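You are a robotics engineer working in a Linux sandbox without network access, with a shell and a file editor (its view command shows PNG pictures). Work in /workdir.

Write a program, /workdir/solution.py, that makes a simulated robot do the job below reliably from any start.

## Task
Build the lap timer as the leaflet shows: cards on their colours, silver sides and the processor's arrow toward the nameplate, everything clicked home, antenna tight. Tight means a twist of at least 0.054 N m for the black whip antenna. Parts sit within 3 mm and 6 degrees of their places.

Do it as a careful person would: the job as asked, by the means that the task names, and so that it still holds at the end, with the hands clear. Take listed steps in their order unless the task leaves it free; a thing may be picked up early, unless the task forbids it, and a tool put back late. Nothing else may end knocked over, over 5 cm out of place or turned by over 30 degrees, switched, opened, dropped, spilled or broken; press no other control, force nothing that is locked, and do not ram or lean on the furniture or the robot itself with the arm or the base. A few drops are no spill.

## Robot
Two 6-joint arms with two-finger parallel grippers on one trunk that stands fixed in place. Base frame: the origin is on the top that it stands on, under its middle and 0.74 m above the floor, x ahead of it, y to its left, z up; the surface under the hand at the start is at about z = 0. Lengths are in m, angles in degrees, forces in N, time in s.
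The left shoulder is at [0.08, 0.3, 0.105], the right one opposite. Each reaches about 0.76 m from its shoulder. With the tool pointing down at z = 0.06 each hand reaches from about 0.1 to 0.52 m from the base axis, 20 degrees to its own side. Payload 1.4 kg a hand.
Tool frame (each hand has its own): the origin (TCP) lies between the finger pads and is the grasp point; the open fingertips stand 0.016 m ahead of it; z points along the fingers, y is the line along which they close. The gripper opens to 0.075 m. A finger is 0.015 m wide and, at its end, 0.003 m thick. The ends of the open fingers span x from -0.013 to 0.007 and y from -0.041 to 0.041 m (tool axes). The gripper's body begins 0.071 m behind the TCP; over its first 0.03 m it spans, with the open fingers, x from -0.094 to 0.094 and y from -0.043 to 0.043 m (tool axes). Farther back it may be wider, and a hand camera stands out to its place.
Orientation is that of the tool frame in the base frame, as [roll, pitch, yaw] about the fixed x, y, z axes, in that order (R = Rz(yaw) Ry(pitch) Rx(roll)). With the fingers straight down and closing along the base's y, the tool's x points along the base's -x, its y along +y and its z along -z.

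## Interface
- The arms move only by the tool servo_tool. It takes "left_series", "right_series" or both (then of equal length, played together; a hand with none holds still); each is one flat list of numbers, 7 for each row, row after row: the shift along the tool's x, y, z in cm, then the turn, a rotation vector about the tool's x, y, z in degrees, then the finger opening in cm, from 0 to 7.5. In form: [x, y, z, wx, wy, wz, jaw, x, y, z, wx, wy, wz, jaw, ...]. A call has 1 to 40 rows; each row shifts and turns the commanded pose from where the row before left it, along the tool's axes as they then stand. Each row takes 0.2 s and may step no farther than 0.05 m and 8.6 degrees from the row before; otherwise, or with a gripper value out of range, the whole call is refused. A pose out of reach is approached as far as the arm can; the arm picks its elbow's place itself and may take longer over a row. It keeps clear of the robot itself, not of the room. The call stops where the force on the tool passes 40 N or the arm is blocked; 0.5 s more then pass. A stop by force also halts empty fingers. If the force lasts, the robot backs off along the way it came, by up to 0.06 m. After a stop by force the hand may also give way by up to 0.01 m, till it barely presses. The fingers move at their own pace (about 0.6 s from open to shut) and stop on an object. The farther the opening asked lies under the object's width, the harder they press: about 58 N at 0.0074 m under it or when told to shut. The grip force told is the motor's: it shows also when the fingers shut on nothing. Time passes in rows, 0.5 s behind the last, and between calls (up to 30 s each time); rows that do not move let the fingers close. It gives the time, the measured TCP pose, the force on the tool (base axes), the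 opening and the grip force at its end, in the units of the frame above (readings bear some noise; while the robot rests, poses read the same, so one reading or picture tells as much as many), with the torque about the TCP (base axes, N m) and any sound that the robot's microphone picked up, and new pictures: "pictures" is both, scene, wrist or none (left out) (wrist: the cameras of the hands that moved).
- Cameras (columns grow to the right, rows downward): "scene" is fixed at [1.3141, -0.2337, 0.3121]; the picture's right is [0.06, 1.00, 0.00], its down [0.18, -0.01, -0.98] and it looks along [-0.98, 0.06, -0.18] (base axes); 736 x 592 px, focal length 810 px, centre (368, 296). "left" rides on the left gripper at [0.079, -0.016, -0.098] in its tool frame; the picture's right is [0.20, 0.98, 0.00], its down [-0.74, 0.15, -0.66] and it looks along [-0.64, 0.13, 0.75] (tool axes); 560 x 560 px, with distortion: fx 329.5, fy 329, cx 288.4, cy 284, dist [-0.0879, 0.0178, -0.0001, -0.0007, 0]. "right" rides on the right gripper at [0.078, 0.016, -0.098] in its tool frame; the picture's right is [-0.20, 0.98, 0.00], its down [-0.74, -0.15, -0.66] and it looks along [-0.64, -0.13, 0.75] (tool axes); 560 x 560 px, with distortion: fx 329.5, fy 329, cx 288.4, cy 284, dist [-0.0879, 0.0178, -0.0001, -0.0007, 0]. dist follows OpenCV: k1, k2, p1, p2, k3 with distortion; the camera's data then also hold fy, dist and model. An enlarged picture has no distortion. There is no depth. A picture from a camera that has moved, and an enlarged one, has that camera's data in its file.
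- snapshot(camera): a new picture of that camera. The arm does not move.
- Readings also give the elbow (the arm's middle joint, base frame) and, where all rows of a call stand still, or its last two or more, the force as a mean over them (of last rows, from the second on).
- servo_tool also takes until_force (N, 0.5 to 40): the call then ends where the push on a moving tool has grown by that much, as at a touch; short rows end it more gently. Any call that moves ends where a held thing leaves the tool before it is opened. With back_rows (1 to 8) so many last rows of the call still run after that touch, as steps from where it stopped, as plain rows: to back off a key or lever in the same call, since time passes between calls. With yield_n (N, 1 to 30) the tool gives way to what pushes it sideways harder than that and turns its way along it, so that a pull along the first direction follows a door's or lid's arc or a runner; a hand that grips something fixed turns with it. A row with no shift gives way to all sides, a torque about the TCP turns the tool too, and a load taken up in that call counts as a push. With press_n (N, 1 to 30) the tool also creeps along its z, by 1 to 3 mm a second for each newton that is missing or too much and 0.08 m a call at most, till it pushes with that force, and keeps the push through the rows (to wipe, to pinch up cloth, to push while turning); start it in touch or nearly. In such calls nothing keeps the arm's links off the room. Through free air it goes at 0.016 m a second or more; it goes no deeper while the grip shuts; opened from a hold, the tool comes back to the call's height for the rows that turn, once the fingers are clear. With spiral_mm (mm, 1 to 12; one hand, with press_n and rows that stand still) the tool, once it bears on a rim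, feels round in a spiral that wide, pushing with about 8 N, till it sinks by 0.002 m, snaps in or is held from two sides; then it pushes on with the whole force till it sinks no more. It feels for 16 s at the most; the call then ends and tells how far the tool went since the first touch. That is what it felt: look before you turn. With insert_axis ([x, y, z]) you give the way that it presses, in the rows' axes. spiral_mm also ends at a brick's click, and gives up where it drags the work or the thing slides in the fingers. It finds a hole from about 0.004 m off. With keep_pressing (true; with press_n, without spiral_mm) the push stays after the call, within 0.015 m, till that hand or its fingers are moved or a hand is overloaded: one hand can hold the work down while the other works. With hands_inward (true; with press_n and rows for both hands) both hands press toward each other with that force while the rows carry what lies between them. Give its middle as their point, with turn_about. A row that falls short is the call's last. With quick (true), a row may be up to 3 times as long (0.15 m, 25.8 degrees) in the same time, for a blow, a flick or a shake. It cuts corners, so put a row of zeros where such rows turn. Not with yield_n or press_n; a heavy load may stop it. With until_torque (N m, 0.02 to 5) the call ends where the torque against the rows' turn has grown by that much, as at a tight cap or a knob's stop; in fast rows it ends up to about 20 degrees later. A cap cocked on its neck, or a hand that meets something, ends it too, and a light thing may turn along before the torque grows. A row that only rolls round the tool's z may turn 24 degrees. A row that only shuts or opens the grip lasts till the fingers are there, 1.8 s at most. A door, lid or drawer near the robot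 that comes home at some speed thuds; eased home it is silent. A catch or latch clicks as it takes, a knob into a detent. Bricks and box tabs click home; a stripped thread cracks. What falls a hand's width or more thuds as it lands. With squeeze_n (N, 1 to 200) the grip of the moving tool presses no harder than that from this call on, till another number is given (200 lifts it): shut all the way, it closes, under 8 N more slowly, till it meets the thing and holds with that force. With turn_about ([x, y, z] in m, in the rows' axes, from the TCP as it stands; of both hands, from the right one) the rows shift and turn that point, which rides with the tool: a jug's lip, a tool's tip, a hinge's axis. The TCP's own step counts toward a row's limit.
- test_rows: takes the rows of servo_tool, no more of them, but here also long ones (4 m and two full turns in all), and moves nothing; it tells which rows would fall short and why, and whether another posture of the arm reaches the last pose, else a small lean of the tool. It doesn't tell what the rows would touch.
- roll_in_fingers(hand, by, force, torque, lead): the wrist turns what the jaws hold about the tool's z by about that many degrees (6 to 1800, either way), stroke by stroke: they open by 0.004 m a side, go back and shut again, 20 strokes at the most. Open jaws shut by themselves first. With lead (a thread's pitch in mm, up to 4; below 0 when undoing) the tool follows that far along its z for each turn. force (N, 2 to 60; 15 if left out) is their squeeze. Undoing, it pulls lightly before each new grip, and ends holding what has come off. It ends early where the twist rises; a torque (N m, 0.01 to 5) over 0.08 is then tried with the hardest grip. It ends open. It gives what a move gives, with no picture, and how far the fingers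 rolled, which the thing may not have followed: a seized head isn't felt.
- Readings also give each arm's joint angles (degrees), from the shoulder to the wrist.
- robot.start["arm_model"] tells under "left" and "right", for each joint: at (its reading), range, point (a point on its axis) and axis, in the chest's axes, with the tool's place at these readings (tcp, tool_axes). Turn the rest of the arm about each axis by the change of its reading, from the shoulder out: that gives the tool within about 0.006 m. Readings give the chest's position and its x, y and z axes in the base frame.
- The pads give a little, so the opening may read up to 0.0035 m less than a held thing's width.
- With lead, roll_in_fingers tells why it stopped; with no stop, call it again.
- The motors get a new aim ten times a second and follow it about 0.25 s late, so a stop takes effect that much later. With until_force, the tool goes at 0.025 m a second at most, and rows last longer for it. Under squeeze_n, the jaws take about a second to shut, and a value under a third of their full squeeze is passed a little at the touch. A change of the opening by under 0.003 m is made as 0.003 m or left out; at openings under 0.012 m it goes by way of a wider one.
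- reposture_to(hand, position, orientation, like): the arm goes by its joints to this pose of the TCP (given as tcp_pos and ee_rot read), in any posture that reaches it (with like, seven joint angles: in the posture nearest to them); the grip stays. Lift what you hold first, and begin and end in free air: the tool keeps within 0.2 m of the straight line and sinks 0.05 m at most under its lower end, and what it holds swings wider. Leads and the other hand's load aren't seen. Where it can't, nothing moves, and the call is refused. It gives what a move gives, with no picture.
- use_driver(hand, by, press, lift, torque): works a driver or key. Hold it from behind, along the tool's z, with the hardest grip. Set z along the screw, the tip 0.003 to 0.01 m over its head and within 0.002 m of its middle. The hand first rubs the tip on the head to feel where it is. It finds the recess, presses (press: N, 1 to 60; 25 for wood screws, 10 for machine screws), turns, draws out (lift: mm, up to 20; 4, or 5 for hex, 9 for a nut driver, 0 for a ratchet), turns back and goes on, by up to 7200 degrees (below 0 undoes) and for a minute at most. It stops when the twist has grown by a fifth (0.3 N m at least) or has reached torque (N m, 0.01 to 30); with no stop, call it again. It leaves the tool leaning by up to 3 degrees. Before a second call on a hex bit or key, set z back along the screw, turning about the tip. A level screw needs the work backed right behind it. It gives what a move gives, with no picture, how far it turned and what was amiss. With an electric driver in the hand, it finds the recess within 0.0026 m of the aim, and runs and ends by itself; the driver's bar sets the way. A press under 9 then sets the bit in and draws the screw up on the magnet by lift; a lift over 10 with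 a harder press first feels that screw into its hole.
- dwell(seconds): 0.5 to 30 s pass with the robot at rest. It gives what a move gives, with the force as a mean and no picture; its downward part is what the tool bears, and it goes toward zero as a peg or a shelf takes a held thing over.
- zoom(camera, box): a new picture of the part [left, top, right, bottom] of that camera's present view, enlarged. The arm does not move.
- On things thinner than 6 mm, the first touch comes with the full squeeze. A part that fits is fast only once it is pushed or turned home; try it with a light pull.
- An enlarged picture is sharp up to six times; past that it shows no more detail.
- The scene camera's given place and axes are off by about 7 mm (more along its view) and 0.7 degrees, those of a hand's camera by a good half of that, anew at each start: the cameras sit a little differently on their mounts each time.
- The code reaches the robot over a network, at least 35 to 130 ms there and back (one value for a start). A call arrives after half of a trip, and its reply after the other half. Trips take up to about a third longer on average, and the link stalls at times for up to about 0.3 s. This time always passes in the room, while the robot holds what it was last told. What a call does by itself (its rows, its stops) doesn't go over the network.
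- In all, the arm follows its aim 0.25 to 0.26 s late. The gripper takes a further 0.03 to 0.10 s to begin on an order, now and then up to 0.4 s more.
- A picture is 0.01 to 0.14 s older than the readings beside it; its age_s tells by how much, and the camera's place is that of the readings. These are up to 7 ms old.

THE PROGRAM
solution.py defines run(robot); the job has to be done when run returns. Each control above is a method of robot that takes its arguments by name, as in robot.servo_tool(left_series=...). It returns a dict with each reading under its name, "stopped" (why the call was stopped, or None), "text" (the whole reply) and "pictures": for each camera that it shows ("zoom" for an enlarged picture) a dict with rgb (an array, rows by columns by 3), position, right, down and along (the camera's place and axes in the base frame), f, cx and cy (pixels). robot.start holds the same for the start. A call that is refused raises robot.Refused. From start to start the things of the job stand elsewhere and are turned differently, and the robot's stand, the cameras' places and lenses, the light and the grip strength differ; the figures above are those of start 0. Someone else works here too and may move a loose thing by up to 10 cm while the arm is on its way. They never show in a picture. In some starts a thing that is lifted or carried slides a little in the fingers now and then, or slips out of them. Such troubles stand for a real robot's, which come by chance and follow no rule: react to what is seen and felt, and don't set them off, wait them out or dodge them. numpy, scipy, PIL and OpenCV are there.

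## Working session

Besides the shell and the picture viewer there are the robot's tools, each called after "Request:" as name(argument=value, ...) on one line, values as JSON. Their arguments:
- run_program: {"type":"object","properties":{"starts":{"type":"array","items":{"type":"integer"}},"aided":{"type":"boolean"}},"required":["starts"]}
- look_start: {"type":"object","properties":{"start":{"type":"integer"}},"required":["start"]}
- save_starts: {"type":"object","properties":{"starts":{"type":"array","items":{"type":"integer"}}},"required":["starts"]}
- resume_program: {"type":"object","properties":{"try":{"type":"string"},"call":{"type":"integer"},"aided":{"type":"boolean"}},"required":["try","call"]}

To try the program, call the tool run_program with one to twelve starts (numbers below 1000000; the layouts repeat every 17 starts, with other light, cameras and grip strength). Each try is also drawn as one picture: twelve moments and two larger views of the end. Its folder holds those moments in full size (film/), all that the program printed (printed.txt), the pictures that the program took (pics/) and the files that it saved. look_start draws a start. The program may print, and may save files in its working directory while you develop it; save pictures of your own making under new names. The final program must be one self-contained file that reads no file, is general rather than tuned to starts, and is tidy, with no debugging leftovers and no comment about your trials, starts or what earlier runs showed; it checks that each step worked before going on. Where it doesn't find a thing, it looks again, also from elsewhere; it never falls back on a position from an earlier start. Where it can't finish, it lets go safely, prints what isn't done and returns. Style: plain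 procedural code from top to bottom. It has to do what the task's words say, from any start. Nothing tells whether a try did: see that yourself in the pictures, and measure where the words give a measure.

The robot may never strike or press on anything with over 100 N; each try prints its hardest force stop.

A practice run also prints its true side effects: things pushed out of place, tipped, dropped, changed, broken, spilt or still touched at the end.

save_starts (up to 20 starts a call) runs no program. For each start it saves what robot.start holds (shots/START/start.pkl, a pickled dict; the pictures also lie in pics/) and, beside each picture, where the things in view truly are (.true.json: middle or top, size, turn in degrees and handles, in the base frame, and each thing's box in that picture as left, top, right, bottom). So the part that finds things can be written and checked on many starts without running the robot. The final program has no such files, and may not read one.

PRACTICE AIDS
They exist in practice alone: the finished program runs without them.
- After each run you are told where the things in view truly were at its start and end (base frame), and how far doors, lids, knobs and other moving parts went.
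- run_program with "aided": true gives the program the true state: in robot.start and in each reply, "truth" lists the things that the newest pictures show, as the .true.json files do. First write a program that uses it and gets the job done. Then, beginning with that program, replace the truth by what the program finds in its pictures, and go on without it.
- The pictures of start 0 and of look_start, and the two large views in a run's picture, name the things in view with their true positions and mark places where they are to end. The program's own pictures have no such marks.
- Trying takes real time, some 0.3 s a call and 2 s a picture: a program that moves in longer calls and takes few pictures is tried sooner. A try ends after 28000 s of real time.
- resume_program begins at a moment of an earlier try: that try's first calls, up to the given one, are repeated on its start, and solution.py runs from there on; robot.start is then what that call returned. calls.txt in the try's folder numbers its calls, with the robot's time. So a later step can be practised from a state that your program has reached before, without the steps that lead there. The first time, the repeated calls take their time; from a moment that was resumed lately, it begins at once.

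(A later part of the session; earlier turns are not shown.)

```bash
cd /workdir; cat src/c_motion.py; cat src/d_plan.py
```

```text
# --------------------------------------------------------------------------------------- moving

RISES = np.array([(0, -up - near, near, 0, 0, 0) for up, near in
                  ((0, 0), (6, 0), (13, 0), (24, 0), (4, 12), (13, 12), (6, 28), (20, 28))])


def carried(w):
    return next(iter(riders(w, 'hand')), None)


def send(w, rows, **options):
    """Plays rows; raises where the arm runs into something or the fingers lose what they hold."""
    for first in range(0, len(rows), 40):
        before = read_pose(w.reply)
        w.reply = w.robot.servo_tool(right_series=np.round(rows[first:first + 40], 4).ravel().tolist(), **options)
        move = twist(inv(before) @ read_pose(w.reply))
        w.drift = max(w.drift, min(1, w.drift + 4 * norm(move[:3]) + norm(move[3:]) / 60))
        if w.width and w.reply['right_finger_gap'] < 0.6 * w.width:
            name, w.width = carried(w), 0
            if name:
                assign(w, name, 'table', level(pose_of(w, name)))
                w.lost.add(name)
            raise RuntimeError('the fingers have lost their hold')
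        if w.reply['stopped'] and 'until_torque' not in options:
            raise RuntimeError(w.reply['stopped'])


def rows_along(w, path, step):
    """The rows that take the tool along some true poses, in steps of at most this length."""
    readings, rows = corrected(np.array(path), inv(w.error)), []
    for a, b in zip(readings, readings[1:]):
        move = twist(inv(a) @ b)
        count = 1 + int(max(norm(move[:3]) / step, norm(move[3:]) / min(8.3, 400 * step)))
        marks = [untwist(move * i / count) for i in range(count + 1)]
        rows += [[*twist(inv(c) @ d) * (100, 100, 100, 1, 1, 1), 100 * w.jaw] for c, d in zip(marks, marks[1:])]
    return rows


def line(w, T, step=0.012):
    send(w, rows_along(w, [tool_pose(w), T], step))


def stand_still(w, count, **options):
    send(w, [[0, 0, 0, 0, 0, 0, 100 * w.jaw]] * count, **options)


def set_jaw(w, opening):
    w.jaw = min(opening, 0.075)
    stand_still(w, 1)


def arm_balls(w, q):
    """Forearm, hand and load as balls, at the joint angles q."""
    elbow, _, tool = links(q)
    balls = [placed(elbow, np.array([(0, 0, z * FOREARM, 0.05) for z in (0.4, 0.7, 1)])), hand_balls(tool, w.jaw)]
    if carried(w):
        points = grid(SHAPES[carried(w)], 0.03)
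        balls.append(placed(tool @ w.local[carried(w)], np.c_[points, np.zeros(len(points))]))
    return np.concatenate(balls, -2)


def travel(w, T):
    """Goes to a pose through free air, rising and drawing in on the way as far as the things around ask."""
    start, goal = joints(tool_pose(w)), joints(T)
    routes = np.array([(start, start + a, goal + b, goal) for a in RISES for b in RISES])
    marks = np.r_[np.arange(0, 1, 1 / 6), np.arange(1, 2, 1 / 18), np.linspace(2, 3, 7)]
    blend = np.maximum(0, 1 - np.abs(marks[:, None] - np.arange(4)))
    balls = arm_balls(w, blend @ routes)
    gaps = np.minimum(clearance(balls, surroundings(w, carried(w)), 0.04), headroom(balls))
    lengths = norm(np.diff(balls[..., :3], axis=1), axis=-1).max(-1)
    toll = 1 + 60 * (1 - gaps / 0.04)**2 + 500 * (gaps < 0.005)
    best = np.argmin((lengths * (toll[:, 1:] + toll[:, :-1])).sum(1))
    if gaps[best, 6:].min() < min(0, gaps[best, 0]):
        raise RuntimeError('there is no free way for the hand')
    for a, b in zip(routes[best], routes[best, 1:]):
        if np.abs(b - a).max() > 0.5:
            a = joints(tool_pose(w))
            path = tool_at(np.linspace(a, b, 2 + int(np.abs(b - a).max() / (4 if carried(w) else 6))))
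            send(w, rows_along(w, path, 0.03 if carried(w) else 0.045))
    line(w, T)


def lower(w, T):
    """Sinks gently to a pose or onto what is in the way, and takes back what the arm could not follow."""
    line(w, T, 0.003)
    send(w, rows_along(w, [T, tool_pose(w)], 0.005))


def let_go(w):
    """Opens the fingers a little and draws them back."""
    w.width = 0
    set_jaw(w, max(w.jaw, w.reply['right_finger_gap'] + 0.014 * (w.jaw == 0)))
    line(w, within_reach(tool_pose(w) @ shift(z=-0.018)), 0.008)
    line(w, within_reach(shift(z=0.012) @ tool_pose(w) @ shift(z=-0.012)))


# ------------------------------------------------------------------------------------ searching

LOOKOUTS = np.array([shift(*SHOULDER[:2]) @ spin(Z, bearing) @ shift(out, 0, up) @ downward(0, lean)
                     for out, up, lean, bearings in ((0.2, 0.18, 14, (-25, 15, 50, 80)), (0.3, 0.27, 33, (70, 40, 10, -25)),
                                                     (0.25, 0.23, 22, (-45, -5, 30, 62)), (0.36, 0.3, 45, (55, 25, -5)),
                                                     (0.16, 0.16, 3, (-20, 20, 60)))
                     for bearing in bearings])
CELL, MAP_CORNER, MAP_SIZE = 0.005, np.array([-0.1, -0.8]), (220, 260)


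def in_sight(w, name):
    seen = apply(inv(tool_pose(w) @ w.mount) @ pose_of(w, name), corners(SHAPES[name])).mean(0)
    across, down = seen[:2] / max(seen[2], 1e-3)
    return abs(across) < 0.8 and -0.8 < down < min(0.4, abs(across) - 0.15)


def look_around(w):
    """Measures the large things in sight anew, and looks for those that are missing."""
    for name in FLAT[::-1]:
        if name not in w.lost and in_sight(w, name):
            look(w, name, 4 * MM)
    view = picture(w)
    for name in [name for name in SHAPES if name in w.lost]:
        view.camera = tool_pose(w) @ w.mount
        if find(w, name, view):
            w.lost.remove(name)
    return view


def search(w):
    """Looks for what is missing, first from near where it last was, then from everywhere else."""
    if not carried(w):
        w.jaw = 0
    last = next((pose_of(w, name) for name in w.lost if name in w.carrier), tool_pose(w))
    aims = apply(LOOKOUTS, np.array([(-0.04, 0, 0.19)]))[:, 0]
    for T in LOOKOUTS[np.argsort(norm(aims[:, :2] - last[:2, 3], axis=1))]:
        travel(w, T)
        look_around(w)
        if not w.lost:
            return
    raise LookupError('cannot find the ' + ', the '.join(sorted(w.lost)))


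def cells(points):
    return np.clip(np.round((points[..., :2] - MAP_CORNER) / CELL), 0, np.array(MAP_SIZE) - 1).astype(np.int32)


def room_map(solids, blocked):
    """For each cell of the table, the distance to the nearest solid or blocked cell; negative within them."""
    taken = blocked.astype(np.uint8)
    for s in solids:
        cv2.fillConvexPoly(taken, cv2.convexHull(cells(s.points)[:, ::-1].copy()), 1)
    return CELL * (ndimage.distance_transform_edt(taken == 0) - ndimage.distance_transform_edt(taken))


def room(distances, poses, name):
    """How far a thing at each of these poses keeps from everything in a room map."""
    points = grid(SHAPES[name], 0.025)
    if name == 'base':
        points = points[points[:, 2] == 0]
    index = cells(apply(poses, points))
    return distances[index[..., 0], index[..., 1]].min(-1)


def survey(w):
    """Finds all things, and marks where the table ends or something unknown lies on it."""
    w.jaw, views = 0, []
    for T in LOOKOUTS[:8]:
        travel(w, T)
        views.append(look_around(w))
    if w.lost:
        search(w)
    points = np.c_[np.indices(MAP_SIZE).reshape(2, -1).T * CELL + MAP_CORNER, np.zeros(np.prod(MAP_SIZE))]
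    shown, bare = np.zeros((2, len(points)), bool)
    for view in views:
        view.camera = corrected(view.reading, w.error) @ w.mount
        seen = apply(inv(view.camera), points)
        pixels = project(view, seen)
        inside = np.flatnonzero((seen[:, 2] > 0.05) & ((pixels > 0) & (pixels < len(view.rgb) - 1)).all(1))
        inside = inside[cast(view, backdrop(view, surroundings(w)), pixels[inside])[0] < 0]
        column, row = pixels[inside].astype(int).T
        shown[inside] = True
        bare[inside] |= view.maps['light'][row, column] > -0.5
    apart = room_map(surroundings(w), np.zeros(MAP_SIZE)) > 0.02
    w.blocked = ndimage.binary_opening((shown & ~bare).reshape(MAP_SIZE) & apart, np.ones((4, 4)))


def inspect(w, name):
    """Measures a thing, after what carries it; raises if it is not there."""
    on_table = w.carrier[name] == 'table'
    if w.carrier[name] in FLAT:
        inspect(w, w.carrier[name])
    if not look(w, name, 5 * MM if on_table else 1.5 * MM) and not look(w, name, 15 * MM if on_table else 6 * MM):
        w.lost.add(name)
        raise RuntimeError(f'the {name} is not where it was')


# ------------------------------------------------------------------------------------- planning

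UPRIGHT = 10  # the hand presses parts home leaning by no more than this


def lean_of(T):
    return 180 - slant(T)


def rate(w, name, poses, tools, openings, host='table', rise=0.0):
    """Scores from 0 (impossible) to 1 for holding a thing at some poses with some grasps, and raising it from there."""
    T = poses @ tools
    score = np.clip(np.minimum(slack(T) - 4, slack(shift(z=rise) @ T)) / 8, 0, 1) * (lean_of(T) < 75)
    viable = score > 0
    openings = np.broadcast_to(np.minimum(openings, 0.075), score.shape)[viable]
    balls = np.concatenate([hand_balls(T[viable] @ shift(z=-back), openings) for back in (0, 0.015, 0.03)], -2)
    near = np.minimum(headroom(balls), clearance(balls, surroundings(w, name), 0.005))
    far = clearance(balls, surroundings(w, name, host), 0.02)
    score[viable] *= np.clip(np.minimum((near - 0.5 * MM) / 0.004, far / 0.02), 0, 1)
    return score * (1 - lean_of(T) / 150)


def fits_around(w, name, tools, openings):
    """Which grasps keep the open fingers clear of the thing itself."""
    return clearance(hand_balls(tools, np.minimum(openings, 0.075)), assembly(w, name), 0.005) > MM


def taking_scores(w, name):
    p = PARTS[name]
    return (rate(w, name, pose_of(w, name), p.grasps, p.widths + p.spare, w.carrier[name], 0.012)
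            * fits_around(w, name, p.grasps, p.widths + p.spare))


def seating_scores(w, name, tools, widths):
    """How well each grasp puts a part into the base, for each way in which it may sit there."""
    p = PARTS[name]
    seats = (pose_of(w, 'base') @ p.seats)[:, None]
    scores = rate(w, name, seats, tools, widths + 0.014, 'base', 0.045 if name == 'cover' else 0.015)
    return scores * (lean_of(tools) <= p.lean)


def stops(w, name):
    """Free places on the table where a part could be set down for a new grip, and how roomy each is."""
    count, rests = 6000, PARTS[name].rests
    out = w.random.uniform(0.2, 0.6, count)
    poses = (shift(*SHOULDER[:2]) @ spin(Z, w.random.uniform(-40, 100, count)) @ shift(out)
             @ spin(Z, w.random.uniform(0, 360, count)) @ rests[w.random.integers(len(rests), size=count)])
    poses = shift(z=-apply(poses, corners(SHAPES[name]))[..., 2].min(-1)) @ poses
    space = room(room_map(surroundings(w, name) + w.lane, w.blocked), poses, name)
    scores = np.clip((space - 0.008) / 0.027, 0, 1) * np.clip(1 - 2 * (out - 0.4), 0, 1)
    best = np.argsort(-scores, kind='stable')[:200]
    return poses[best], scores[best]


def plan_move(w, name, to_base):
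    """Chooses a grasp on a part, and where to take it: into the base, or to a stop on the way there.

    Returns the grasp, the part's width in it, the thing that is to carry the part, and its pose on that.
    """
    p = PARTS[name]
    if carried(w):
        tools, widths = np.r_[p.grasps, [inv(w.local[name])]], np.r_[p.widths, w.width]
        taking = np.arange(len(tools)) == len(p.grasps)
    else:
        tools, widths, taking = p.grasps, p.widths, taking_scores(w, name)
    upright = np.where(lean_of(tools) <= UPRIGHT, 1, 0.6)
    goals, scores = [('base', seat) for seat in p.seats], seating_scores(w, name, tools, widths) * upright * to_base
    if (scores * taking).max() < 0.35 * taking.max():
        poses, space = stops(w, name)
        at_stop = rate(w, name, poses[:, None], tools, widths + p.spare, rise=0.012) * space[:, None]
        regrip = at_stop * fits_around(w, name, tools, widths + p.spare)
        worth = scores.max(0) if to_base else upright * (lean_of(tools) <= p.lean)
        for _ in range(3):
            onward = at_stop * 0.5 * (regrip * worth).max(1, keepdims=True)
            worth = np.maximum(worth, onward.max(0))
        goals, scores = goals + [('table', T) for T in poses], np.r_[scores, onward]
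        if name in STANDS and carried(w):
            stand, x, z = STANDS[name]
            back = rate(w, name, pose_of(w, stand) @ shift(x * MM, 0, z * MM), tools, widths + 0.014, stand)
            goals, scores = goals + [(stand, shift(x * MM, 0, z * MM))], np.r_[scores, [0.1 * back]]
    goal, grasp = np.unravel_index(np.argmax(scores * taking), scores.shape)
    if not scores[goal, grasp] * taking[grasp] > 0:
        raise RuntimeError(f'no way to move the {name}')
    return tools[grasp], widths[grasp], *goals[goal]


def screwing_poses(base):
    """The tool's poses along one stroke that turns the antenna."""
    hold = base @ PARTS['antenna'].seats[0] @ shift(z=0.067)
    return shift(*hold[:3, 3]) @ downward(polar(hold)[1]) @ spin(Z, np.arange(-96, 97, 8))


def ease_of_work(w, names, base):
    """From 0 to 1, how well the hardest of some parts could be put in with the base at this pose."""
    taking = {name: taking_scores(w, name) * (1 - lean_of(PARTS[name].grasps) / 60)
              for name in names if w.carrier[name] in ('card stand', 'parts stand')}
    loose = riders(w, 'table') + riders(w, 'hand')
    trial = SimpleNamespace(**vars(w))
    trial.local = {**w.local, 'base': base}
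    trial.carrier = {name: carrier for name, carrier in w.carrier.items() if name in FLAT or name not in loose}
    ease = 1
    for name in names:
        p = PARTS[name]
        scores = seating_scores(trial, name, p.grasps, p.widths).max(0)
        ease = min(ease, scores[lean_of(p.grasps) <= UPRIGHT].max())
        if name in taking and taking[name].max() > 0:
            ease = min(ease, (scores * taking[name]).max() / taking[name].max())
        if name == 'antenna':
            ease = min(ease, rate(trial, name, np.eye(4), screwing_poses(base), 0.04, 'base').min())
    return ease


def plan_slide(w, names):
    """The cheapest way for the base over the table to a place where the parts named can be put in."""
    start = pose_of(w, 'base')
    shape = (41, 41, 24)
    i, j, k = np.indices(shape).reshape(3, -1)
    first = np.ravel_multi_index((28, 24, 0), shape)
    poses = shift(0.02 * (i - i[first]), 0.02 * (j - j[first])) @ start @ spin(Z, 15 * k)
    loose = [name for name in riders(w, 'table') if name in PARTS]
    firm = room(room_map(surroundings(w, 'base', *loose), w.blocked), poses, 'base')
    toll = 1 + 30 * np.clip(1 - firm / 0.035, 0, 1)**2 + 1000 * (firm < 0.008)
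    for name in loose:
        toll += 8 * (room(room_map(moved(pose_of(w, name), SHAPES[name]), np.zeros(MAP_SIZE)), poses, 'base') < 0.025)
    graph = sparse.csr_matrix((len(poses), len(poses)))
    for di, dj, dk in ((1, 0, 0), (0, 1, 0), (1, 1, 0), (1, -1, 0), (0, 0, 1)):
        here = np.flatnonzero((i + di < shape[0]) & (j + dj < shape[1]) & (j + dj >= 0))
        there = np.ravel_multi_index((i[here] + di, j[here] + dj, k[here] + dk), shape, mode='wrap')
        graph += sparse.csr_matrix((0.01 * norm([di, dj, 1.5 * dk]) * (toll[here] + toll[there]), (here, there)), graph.shape)
    cost, previous = dijkstra(graph, directed=False, indices=first, return_predecessors=True)
    cost += 0.05 * toll
    for name in names:
        out, bearing = polar(poses @ PARTS[name].seats[0])
        cost += np.where((out > 0.2) & (out < (0.35 if name in ('cover', 'antenna') else 0.39)) & (bearing > -35), 0, np.inf)
    node, least = None, np.inf
    for candidate in np.argsort(cost)[:300]:
        if cost[candidate] >= least:
            break
        ease = ease_of_work(w, names, poses[candidate])
        if ease > 0.45 and cost[candidate] + 3 * max(0, 0.85 - ease) < least:
            node, least = candidate, cost[candidate] + 3 * max(0, 0.85 - ease)
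    if node is None:
        raise RuntimeError('no place for the base within reach')
    nodes = [node]
    while nodes[-1] != first:
        nodes.append(previous[nodes[-1]])
    return poses[nodes[::-1]]
```

```bash
cd /workdir; cat src/e_steps.py; cat src/t_survey.py
```

```text
# ---------------------------------------------------------------------------------------- steps

def close_in(w, name, grasp, width, focus=None):
    """Centres the open fingers on a thing by sight, and shuts them."""
    for attempt in range(5):
        line(w, pose_of(w, name) @ grasp, 0.008)
        if not look(w, name, focus=focus):
            inspect(w, name)
        miss = np.abs(twist(inv(pose_of(w, name) @ grasp) @ tool_pose(w)))
        if miss[Y] < 0.6 * MM and miss[:3].max() < 1.2 * MM and miss[3:].max() < 2:
            break
    else:
        if miss[:3].max() > 2.5 * MM:
            raise RuntimeError(f'cannot centre the fingers on the {name}')
    set_jaw(w, 0)
    if not width - 0.004 < w.reply['right_finger_gap'] < width + 0.003:
        raise RuntimeError(f'the fingers have not closed on the {name} as they should')
    w.width = width


def grip(w, name, grasp, width, spare):
    w.jaw = min(width + spare, 0.075)
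    travel(w, within_reach(pose_of(w, name) @ grasp @ shift(z=-0.045)))
    inspect(w, name)
    if not rate(w, name, pose_of(w, name), grasp[None], w.jaw, w.carrier[name])[0] > 0:
        raise RuntimeError(f'the {name} needs another grasp')
    line(w, within_reach(pose_of(w, name) @ grasp @ shift(z=-0.022)))
    focus = grasp[:3, 3] + 0.04 * np.array(list(product((-1, 1), (-1, 1), (-0.3,)))) if name == 'base' else None
    if not look(w, name, focus=focus):
        inspect(w, name)
    close_in(w, name, grasp, width, focus)


def measure_load(w):
    """Measures how the carried part sits in the fingers."""
    if not any(look(w, carried(w), doubt) for doubt in (1.5 * MM, 5 * MM, 12 * MM)):
        raise RuntimeError(f'cannot see how the {carried(w)} sits in the fingers')


def lift(w, name):
    T = pose_of(w, name)
    assign(w, name, 'hand', T)
    line(w, within_reach(shift(z=0.016) @ tool_pose(w)), 0.004)
    line(w, within_reach(shift(z=0.04 if name == 'cover' and T[2, 3] > 0.01 else 0.015) @ tool_pose(w)), 0.008)
    measure_load(w)


def put(w, name, host, seat):
    """Sets the carried part down on the table, or into a socket of the host, without pushing it home."""
    def hand_for(height):
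        return shift(z=height) @ pose_of(w, host) @ seat @ inv(w.local[name])

    travel(w, within_reach(hand_for(0.03 if host == 'table' else 0.057)))
    if host == 'table':
        measure_load(w)
        line(w, hand_for(0.01), 0.006)
        lower(w, hand_for(-0.008))
    else:
        inspect(w, host)
        measure_load(w)
        if slack(hand_for(0)) < 2:
            raise RuntimeError(f'the {name} cannot go in with this grasp')
        entry = PARTS[name].entry
        focus = None if name == 'cover' else seat[:3, 3] + 0.035 * np.array(list(product((-1, 1), (-1, 1), (0,))))
        for height in (0.035, entry + 0.009, *[entry + 0.003] * 5):
            line(w, within_reach(hand_for(height)), 0.008)
            if not look(w, host, focus=focus):
                inspect(w, host)
            measure_load(w)
            miss = np.abs(twist(inv(shift(z=entry + 0.003) @ pose_of(w, host) @ seat) @ pose_of(w, name)))
            if miss[:2].max() < 0.4 * MM and miss[Z] < 1.5 * MM and miss[3:].max() < 1.2:
                break
        else:
            if miss[:2].max() > 1.5 * MM:
                raise RuntimeError(f'cannot line the {name} up')
        lower(w, hand_for(entry - 0.004))
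    assign(w, name, host, pose_of(w, host) @ seat if host == 'table' else pose_of(w, name))
    if host != 'base' or name == 'antenna' or lean_of(inv(pose_of(w, 'base')) @ tool_pose(w)) > UPRIGHT + 2:
        let_go(w)
        inspect(w, name)


def pull_cover(w):
    """Draws the cover nearer with the shut fingertips on its top, where it is too far off for a grip."""
    def touch():
        cover = pose_of(w, 'cover')
        outward = shift(*cover[:2, 3], 0.0525) @ spin(Z, polar(cover)[1])
        options = np.array([outward @ shift(-near) @ downward(0, lean) @ spin(Z, roll) @ shift(z=-0.016)
                            for near in np.arange(0.018, 0.06, 0.004) for lean in range(56, 75, 3) for roll in (90, -90)])
        tips = apply(inv(cover) @ options, np.array([(0, 0, 0.016)]))[:, 0]
        balls = hand_balls(shift(z=0.005) @ options, 0)
        free = (np.abs(tips[:, :2]) < (0.068, 0.037)).all(1) & (np.abs(tips[:, :2]) > (0.039, 0.018)).any(1)
        free &= (clearance(balls, surroundings(w), 0.01) > MM) & (headroom(balls) > 0.008)
        best = np.argmax(np.where(free, np.minimum(slack(options), 6), -90))
        if not free[best] or slack(options[best]) < -11:
            raise RuntimeError('the cover is out of reach')
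        return options[best]

    def pressing(T):
        q, tip = joints(T), shift(z=0.016)
        lever = (tool_at(q + 0.01 * np.eye(6)) @ tip - tool_at(q) @ tip)[:, 2, 3] / np.radians(0.01)
        return tool_at(q - np.degrees(3.0 * lever / (80, 80, 80, 8, 8, 8)))

    w.jaw = 0
    travel(w, shift(z=0.025) @ touch() @ shift(z=-0.03))
    inspect(w, 'cover')
    line(w, shift(z=0.014) @ touch())
    inspect(w, 'cover')
    start = touch()
    line(w, shift(z=0.006) @ start, 0.005)
    inward = spin(Z, polar(start)[1]) @ (-0.06, 0, 0, 0)
    path = shift(*np.linspace((0, 0, 0), inward[:3], 7).T) @ start
    send(w, rows_along(w, [tool_pose(w), *map(pressing, path), path[-1], shift(z=0.03) @ path[-1]], 0.006))
    assign(w, 'cover', 'table', shift(*0.7 * inward[:3]) @ pose_of(w, 'cover'))
    if not look(w, 'cover', 0.02):
        inspect(w, 'cover')


def move_part(w, name, to_base):
    """Takes a part one stage farther: into the base or, where that is not possible yet, to a better place."""
    if not carried(w):
        if name == 'cover' and taking_scores(w, name).max() < 0.25 and polar(pose_of(w, name))[0] > 0.58:
            pull_cover(w)
            return
        grasp, width, _, _ = plan_move(w, name, to_base)
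        grip(w, name, grasp, width, PARTS[name].spare)
        lift(w, name)
    put(w, name, *plan_move(w, name, to_base)[2:])


def slide_base(w, path):
    """Slides the base along as much of a path as one grip on it allows."""
    pinches = np.c_[(BASE_GRASPS @ shift(z=0.01))[:, :3, 3], np.zeros(len(BASE_GRASPS))]
    usable = (clearance(pinches[:, None], assembly(w, 'base'), 0.01) < MM) & fits_around(w, 'base', BASE_GRASPS, BASE_WIDTHS + 0.016)
    scores = np.minimum.accumulate(rate(w, 'base', path[:, None], BASE_GRASPS, BASE_WIDTHS + 0.016) * usable)
    central = 1 - 4 * norm(pinches[:, :2], axis=1)
    merit = np.arange(len(path))[:, None] * scores**0.7 * central
    last, best = np.unravel_index(np.argmax(merit), merit.shape)
    if not merit[last, best] > 0:
        raise RuntimeError('no grip on the base lets it be slid')
    grasp = BASE_GRASPS[best]
    grip(w, 'base', grasp, BASE_WIDTHS[best], 0.016)
    if norm((pose_of(w, 'base') - path[0])[:3, 3]) > 0.025:
        raise RuntimeError('the base has been moved')
    hold = inv(pose_of(w, 'base')) @ tool_pose(w)
    start, commanded = tool_pose(w), tool_pose(w)
    try:
        for T in [*path[1:last + 1], path[last]]:
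            commanded = commanded @ inv(tool_pose(w)) @ T @ hold
            line(w, T @ hold, 0.008)
    finally:
        assign(w, 'base', 'table', level(tool_pose(w) @ inv(hold)))
    send(w, rows_along(w, [commanded, tool_pose(w)], 0.008))
    let_go(w)
    if not look(w, 'base', 0.015):
        inspect(w, 'base')


def bring_base(w, names):
    """One move toward having the base where the hand can work on it from above: clears its way, or slides it."""
    path = plan_slide(w, names)
    w.lane = [s for T in path for s in moved(T, [block((0, 0), (210, 100), (0, 15), 'hidden')])]
    lane = room_map(w.lane, np.zeros(MAP_SIZE))
    in_way = [name for name in riders(w, 'table') if name in PARTS and room(lane, pose_of(w, name), name) < 0.012]
    if in_way:
        move_part(w, min(in_way, key=lambda name: polar(pose_of(w, name))[0]), False)
    else:
        slide_base(w, path)
    w.lane = []


def off_seat(w, name):
    """How a part on the base differs from the nearest way of sitting home: sideways, in height, and in angle."""
    misses = [np.abs(twist(inv(seat) @ w.local[name])) for seat in PARTS[name].seats]
    miss = min(misses, key=lambda m: m[5])
    return norm(miss[:2]), miss[Z], miss[3:5 if name == 'antenna' else 6].max()


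def press_home(w, name):
    """Pushes a part that stands in its socket until it clicks; tells whether it then sits right."""
    p = PARTS[name]
    if not w.width:
        best = np.argmax(taking_scores(w, name) * np.where(lean_of(p.grasps) <= UPRIGHT, 1, 0.01))
        grip(w, name, p.grasps[best], p.widths[best], p.spare)
    down = (-tool_pose(w)[2, :3]).round(3).tolist()
    clicked = False
    for force in (4, 10, 16, 22, 28):
        if not clicked:
            stand_still(w, 10, press_n=force, insert_axis=down)
            clicked = 'snap' in w.reply.get('heard', '')
    stand_still(w, 8, press_n=1, insert_axis=down)
    if not clicked:
        lift(w, name)
        raise RuntimeError(f'the {name} has not clicked')
    let_go(w)
    assign(w, name, 'base', pose_of(w, 'base') @ min(p.seats, key=lambda seat: norm(twist(inv(seat) @ w.local[name])[3:])))
    inspect(w, name)
    sideways, height, angle = off_seat(w, name)
    return max(sideways, height) < 3 * MM and angle < 6


def screw_home(w):
    """Turns the antenna stroke by stroke until it twice refuses to go on; tells whether it then sits right."""
    w.jaw = 0.04
    travel(w, within_reach(shift(z=0.05) @ screwing_poses(pose_of(w, 'base'))[0]))
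    stalls = 0
    for stroke in range(16):
        inspect(w, 'antenna')
        poses = screwing_poses(pose_of(w, 'base'))
        close_in(w, 'antenna', inv(pose_of(w, 'antenna')) @ poses[0], PARTS['antenna'].widths[0])
        start = tool_pose(w)
        send(w, rows_along(w, start @ inv(poses[0]) @ poses, 0.03), until_torque=0.1)
        stalls = stalls + 1 if w.reply['stopped'] else 0
        w.width = 0
        set_jaw(w, 0.04)
        if stalls == 2:
            break
        rolled = (heading(poses[0]) - heading(tool_pose(w)) + 20) % 360 - 20
        send(w, rows_along(w, [tool_pose(w), *poses[:max(1, int(rolled / 8))][::-1]], 0.03))
    inspect(w, 'antenna')
    sideways, height, angle = off_seat(w, 'antenna')
    line(w, within_reach(shift(z=0.03) @ tool_pose(w)))
    line(w, within_reach(shift(z=0.04) @ tool_pose(w)))
    return stalls == 2 and max(sideways, height) < 2 * MM and angle < 6


def back_off(w):
    """Gets the hand free after a step has gone wrong."""
    try:
        if carried(w):
            line(w, within_reach(shift(z=0.02) @ tool_pose(w)), 0.006)
        else:
            let_go(w)
    except (RuntimeError, w.robot.Refused) as trouble:
        print('while backing off:', trouble)


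def install(w, names):
    """Gets the first of the parts named home, one move at a time, as things then stand; tells whether it is."""
    name, troubles = names[0], 0
    for _ in range(30):
        try:
            if w.lost:
                search(w)
            elif carried(w):
                move_part(w, carried(w), carried(w) == name and not w.lane)
            elif not w.width and ease_of_work(w, names, pose_of(w, 'base')) < (0.25 if riders(w, 'base') else 0.4):
                bring_base(w, names)
            elif w.carrier[name] != 'base' or off_seat(w, name)[0] > 3 * MM or off_seat(w, name)[2] > 15:
                move_part(w, name, True)
            elif screw_home(w) if name == 'antenna' else press_home(w, name):
                return True
        except (RuntimeError, w.robot.Refused) as trouble:
            print(f'{name}: {trouble}')
            back_off(w)
            troubles += 1
            if troubles == 10:
                break
    return False


def withdraw(w):
    """Sets down whatever is still in the fingers and takes the hand away from the work."""
    for _ in range(3):
        try:
            if carried(w):
                move_part(w, carried(w), False)
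            travel(w, LOOKOUTS[0])
            return
        except (RuntimeError, w.robot.Refused) as trouble:
            print('while withdrawing:', trouble)
            back_off(w)


def run(robot):
    lens = robot.start['pictures']['right']
    w = SimpleNamespace(
        robot=robot, reply=robot.start, random=np.random.default_rng(0), white=table_colour(lens['rgb']),
        mount=inv(read_pose(robot.start)) @ camera_pose(lens),  # the camera's pose on the tool
        error=np.eye(4), drift=2.0,  # the error of the arm's readings, and how unsure that is
        jaw=0.075, width=0,  # the opening asked of the fingers, and the width of what they hold
        carrier={name: stand for name, (stand, _, _) in STANDS.items()},  # what each thing rests on
        local={name: shift(x * MM, 0, z * MM) for name, (_, x, z) in STANDS.items()},  # and its pose on that
        lost=set(SHAPES) - set(STANDS), blocked=np.zeros(MAP_SIZE), lane=[])
    remaining = list(PARTS)
    try:
        set_jaw(w, 0.075)
        calibrate(w)
        survey(w)
        while remaining and install(w, remaining):
            print(f'The {remaining.pop(0)} is home.')
    except (LookupError, RuntimeError, robot.Refused) as trouble:
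        print(trouble)
    withdraw(w)
    print('Not done: ' + ', '.join(remaining) if remaining else 'The lap timer is built.')
import pickle,sys,glob,time,numpy as np,cv2
import main as m
from types import SimpleNamespace as NS
from scipy.spatial.transform import Rotation
np.set_printoptions(precision=1,suppress=True,linewidth=200)
NAMES={'base':'timer base','card stand':'receiver stand','parts stand':'small parts stand','leaflet':'leaflet','processor':'purple processor board','cover':'clear cover'}
def test(f,verbose=False):
    out,t=pickle.load(open(f,'rb')); n=int(f.split('start')[1].split('/')[0])
    start=pickle.load(open(f'/workdir/shots/{n%17}/start.pkl','rb')); st={'k':-1,'pics':0}
    def zoom(camera,box):
        o=out[st['k']]; st['pics']+=1
        if box==[0,0,560,560]: return {'pictures':{'zoom':o}}
        x=(np.array(box,float).reshape(2,2)-(288.4,284))/329.3; r2=(x*x).sum(1,keepdims=True); x=x*(1+0.0879*r2+0.01*r2*r2)
        u=x*o['f']+(o['cx'],o['cy']); k=560/(u[1]-u[0]).max()
        rgb=cv2.warpAffine(o['rgb'],np.array([[k,0,-k*u[0,0]],[0,k,-k*u[0,1]]]),(560,560),flags=cv2.INTER_CUBIC,borderMode=cv2.BORDER_REPLICATE)
        return {'pictures':{'zoom':dict(rgb=rgb,f=o['f']*k,cx=k*(o['cx']-u[0,0]),cy=k*(o['cy']-u[0,1]))}}
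    robot=NS(start=start,zoom=zoom)
    w=NS(robot=robot,reply=dict(start),random=np.random.default_rng(0),white=m.table_colour(out[1]['rgb']),mount=np.linalg.inv(out[0]['T'])@out[0]['camT'],error=np.eye(4),drift=2.0,jaw=0,width=0,
      carrier={n:s for n,(s,_,_) in m.STANDS.items()},local={n:m.shift(x/1e3,0,z/1e3) for n,(_,x,z) in m.STANDS.items()},lost=set(m.SHAPES)-set(m.STANDS),blocked=np.zeros(m.MAP_SIZE),lane=[])
    def travel(w,T):
        st['k']+=1; T=out[st['k']]['T']; w.reply.update(right_tcp_pos=T[:3,3],right_ee_rot=Rotation.from_matrix(T[:3,:3]).as_euler('xyz',degrees=True),right_finger_gap=0.0); w.drift=max(w.drift,1)
    m.travel=travel; m.search=lambda w:None
    fit0=m.fit; find0=m.find; qs=[]
    def fit(*a):
        r=fit0(*a); qs.append(round(float(r[1]),2)); return r
    log={}
    def find(w,name,v):
        qs.clear(); r=find0(w,name,v)
        if qs: log.setdefault(name,[]).append(f"v{st['k']}:{max(qs)}"+('*' if r else ''))
        return r
    m.fit=fit; m.find=find; t0=time.time()
    m.survey(w); m.fit=fit0; m.find=find0
    print(n,'%.0fs'%(time.time()-t0),st['pics'],'pics lost',w.lost or '')
    for k,v in NAMES.items():
        s=''
        if k not in w.lost:
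            T=m.pose_of(w,k); c=m.apply(T,np.array([[0,0,0.01]]))[0]; per=180 if k=='cover' else 360
            e=(c[:2]-t[v]['centre'][:2])*1000; a=(m.heading(T)-t[v]['yaw']+per/2)%per-per/2
            s=f"{e} {a:.1f} tilt {m.slant(T):.0f}/{t[v]['tilt']}"
            if not verbose and np.abs(e).max()<8 and abs(a)<3 and abs(m.slant(T)-t[v]['tilt'])<4: continue
        print('   ',k,s,*log.get(k,[]))
    w.robot=None; pickle.dump((w,t),open(f'/workdir/pics/w{n%17}.pkl','wb'))
if __name__=='__main__':
    fs=sorted(glob.glob('/workdir/runs/02[01]_start*/survey.pkl'))
    for i in map(int,sys.argv[2:]): test(fs[i],sys.argv[1]=='v')
```

```bash
cd /workdir; ls runs | tail -30; head -c 1500 runs/015_start0/calls.txt; echo; ls runs/015_start0 runs/015_start0/pics | head -40; ls dev; grep -n "heard" -r dev/*.py | head
```

```text
006_start4
007_start0
008_start0
009_start0
010_start6
011_start6
012_start0
013_start0
014_start9
015_start0
016_start0
017_start0
018_start0
019_start0
020_start17
020_start18
020_start19
020_start20
020_start21
020_start22
020_start23
020_start24
020_start25
021_start26
021_start27
021_start28
021_start29
021_start30
021_start32
021_start33
1 0.1 s zoom
2 2.8 s servo_tool
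3 3.6 s servo_tool
4 3.7 s zoom
5 5.4 s servo_tool
6 6.2 s servo_tool
7 6.3 s zoom
8 7.3 s servo_tool
9 8.1 s servo_tool
10 9.3 s servo_tool
11 9.4 s zoom
12 12.8 s servo_tool
13 12.9 s zoom
14 15.9 s servo_tool
15 16.0 s zoom
16 19.6 s servo_tool
17 19.7 s zoom
18 22.7 s servo_tool
19 22.8 s zoom
20 24.4 s servo_tool
21 25.4 s servo_tool
22 26.5 s servo_tool
23 26.6 s zoom
24 31.8 s servo_tool
25 32.6 s servo_tool
26 32.7 s zoom
27 33.6 s servo_tool
28 33.7 s zoom
29 34.6 s servo_tool
30 34.7 s zoom
31 35.7 s servo_tool
32 36.7 s servo_tool
33 37.9 s servo_tool
34 38.7 s servo_tool
35 38.8 s zoom
36 41.7 s servo_tool
37 42.5 s servo_tool
38 42.6 s zoom
39 43.6 s servo_tool
40 43.6 s zoom
41 44.6 s servo_tool
42 44.7 s zoom
43 45.0 s zoom
44 45.2 s zoom
45 47.9 s servo_tool
46 48.0 s zoom
47 48.3 s zoom
48 51.0 s servo_tool
49 51.1 s zoom
50 51.3 s zoom
51 54.1 s servo_tool
52 54.2 s zoom
53 54.4 s zoom
54 56.8 s servo_tool
55 58.2 s servo_tool
56 59.2 s servo_tool
57 63.2 s servo_tool
58 64.0 s servo_tool
59 65.0 s servo_tool
60 65.8 s servo_tool
61 65.9 s zoom
62 66.8 s servo_tool
63 66.9 s zoom
64 67.9 s servo_tool
65 68.0 s zoom
66 68.9 s servo_tool
67 69.9 s servo_tool
68 71.3 s servo_tool
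69 72.2 s servo_tool
70 72.3 s zoom
71 75.4 s servo_tool
72 76.4 s servo_tool
73 76.5 s zoom
74 77.5 s servo_tool
75 77.6 s zoom
76 78.7 s servo_tool
77 78.8 s zoom
78 79.1 s zoom
79 79.3 s zoom
80 82.0 s servo_tool
81 82.2 s zoom
82 82.4 s zoom

runs/015_start0:
calls.txt
film
film.png
pics
printed.txt
solution.py
v001_base.jpg
v002_held.jpg
v003_held.jpg
v004_held.jpg
v005_held.jpg
v006_base.jpg
v007_part.jpg
v008_part.jpg
v009_part.jpg
v010_held.jpg
v011_base.jpg
v012_base.jpg
v013_base.jpg
v014_before.jpg
v015_press.jpg
v016_press.jpg
v017_press.jpg
v018_ant.jpg
v019_ant.jpg
v020_ant.jpg
v021_held.jpg
v022_base.jpg
v023_base.jpg
v024_base.jpg
v025_before.jpg
v026_press.jpg

runs/015_start0/pics:
000_left.json
000_left.png
000_right.json
000_right.png
000_scene.json
__pycache__
bias.py
calib.py
g5.pkl
kin.py
leaf.py
m1.py
m2.py
m3.py
m4.py
m5.py
m6.py
models.py
util.py
vis.py
```

```bash
cd /workdir/src; (OMP_NUM_THREADS=1 python3 t_survey.py q 4 5 6 7 8 9 > /tmp/a.txt 2>&1 &  OMP_NUM_THREADS=1 python3 t_survey.py q 10 11 12 13 14 15 > /tmp/b.txt 2>&1; wait); cat /tmp/a.txt /tmp/b.txt
```

```text
21 20s 40 pics lost {'processor'}
    processor  v1:0.36 v2:0.4 v3:0.4 v5:0.46 v6:0.51
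22 10s 30 pics lost 
    base [-6.4  9.3] 2.7 tilt 0/0 v0:0.12 v1:0.81*
    leaflet [-20.7  21.3] 3.3 tilt 0/0 v0:0.13 v1:0.81*
    processor [-18.6  -6.3] -171.1 tilt 19/10 v2:0.56*
    cover [-247.2  252. ] -49.2 tilt 3/0 v3:0.84*
23 11s 30 pics lost 
    leaflet [-9.7  3.3] 0.8 tilt 0/0 v0:0.13 v1:0.88*
    processor [ 0.3 10. ] -1.9 tilt 7/0 v2:0.53 v4:0.66*
    cover [35.9 24.5] 3.3 tilt 2/0 v4:0.58*
24 8s 27 pics lost 
    card stand [ 1.5 16.2] -2.6 tilt 0/0 v0:0.11 v1:0.81*
    parts stand [ 8.5 15.1] -2.5 tilt 0/0 v1:0.77*
    leaflet [29.9  8.8] -2.6 tilt 0/0 v0:0.1 v1:0.7*
    processor [11.2 27.2] -1.5 tilt 2/0 v2:0.85*
    cover [23.2 -4.5] -2.0 tilt 6/0 v0:0.98*
25 10s 29 pics lost 
    base [ 8.6 -3.8] -1.7 tilt 0/0 v0:0.19 v1:0.71*
    leaflet [10.8 -7.5] -1.0 tilt 0/0 v0:0.15 v1:0.76*
    cover [-0.3 -8.5] -0.6 tilt 0/0 v2:0.92*
26 12s 31 pics lost 
    base [18.9  6.4] -0.6 tilt 0/0 v0:0.18 v1:0.54 v2:0.41 v4:0.16 v5:0.53 v6:0.57*
    leaflet [17.7  8.8] -0.3 tilt 0/0 v0:0.15 v1:0.86*
    processor [0.3 1.2] 0.9 tilt 8/0 v1:0.69*
    cover [-12.  -6.] 1.0 tilt 1/0 v2:0.71*
27 15s 32 pics lost {'processor'}
    base [-10.6  -1.5] 1.3 tilt 0/0 v0:0.13 v1:0.65*
    parts stand [-6.3 -9.2] 2.1 tilt 0/0 v0:0.14 v1:0.33 v2:0.82*
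    leaflet [-7.2  8. ] 1.6 tilt 0/0 v0:0.09 v1:0.79*
    processor  v1:0.44 v2:0.4 v5:0.53 v6:0.38
    cover [-9.6  2.3] 1.3 tilt 1/0 v2:0.92*
28 11s 36 pics lost 
    parts stand [-8.5  4.1] 1.4 tilt 0/0 v0:0.45 v1:0.2 v2:0.88*
    leaflet [-2.5 10.7] 0.9 tilt 0/0 v0:0.98*
29 9s 28 pics lost 
    base [-10.3   4.7] 0.7 tilt 0/0 v0:0.17 v1:0.83*
    card stand [ -1.5 -13.4] 2.1 tilt 0/0 v0:0.1 v1:0.96*
    parts stand [-11.2 -11.3] 1.9 tilt 0/0 v2:0.95*
    leaflet [-19.1   1.7] 1.9 tilt 0/0 v0:0.11 v1:0.9*
    processor [-16.8  -5.6] -0.3 tilt 3/0 v1:0.73*
    cover [-12.3   6.2] 2.0 tilt 0/0 v2:0.91*
30 11s 34 pics lost 
32 10s 31 pics lost 
    base [17.   4.4] -0.5 tilt 0/0 v0:0.16 v1:0.59*
    card stand [ 1.7 22.2] -1.9 tilt 0/0 v0:0.23 v1:0.62*
    parts stand [ 6.3 20.4] -2.4 tilt 0/0 v1:0.6*
    leaflet [61.5 47. ] -6.1 tilt 0/0 v0:0.09 v1:0.61*
    processor [33.  23.6] 1.0 tilt 5/0 v1:0.73*
33 10s 28 pics lost 
    base [-10.4  10.3] 1.5 tilt 0/0 v0:0.58*
    leaflet [-10.3   2.7] 2.6 tilt 0/0 v0:0.09 v1:0.7*
    processor [-2.3 -1.1] 3.1 tilt 19/19 v1:0.72*
    cover [-4.9 10.7] 2.0 tilt 0/0 v1:0.31 v2:0.93*
```

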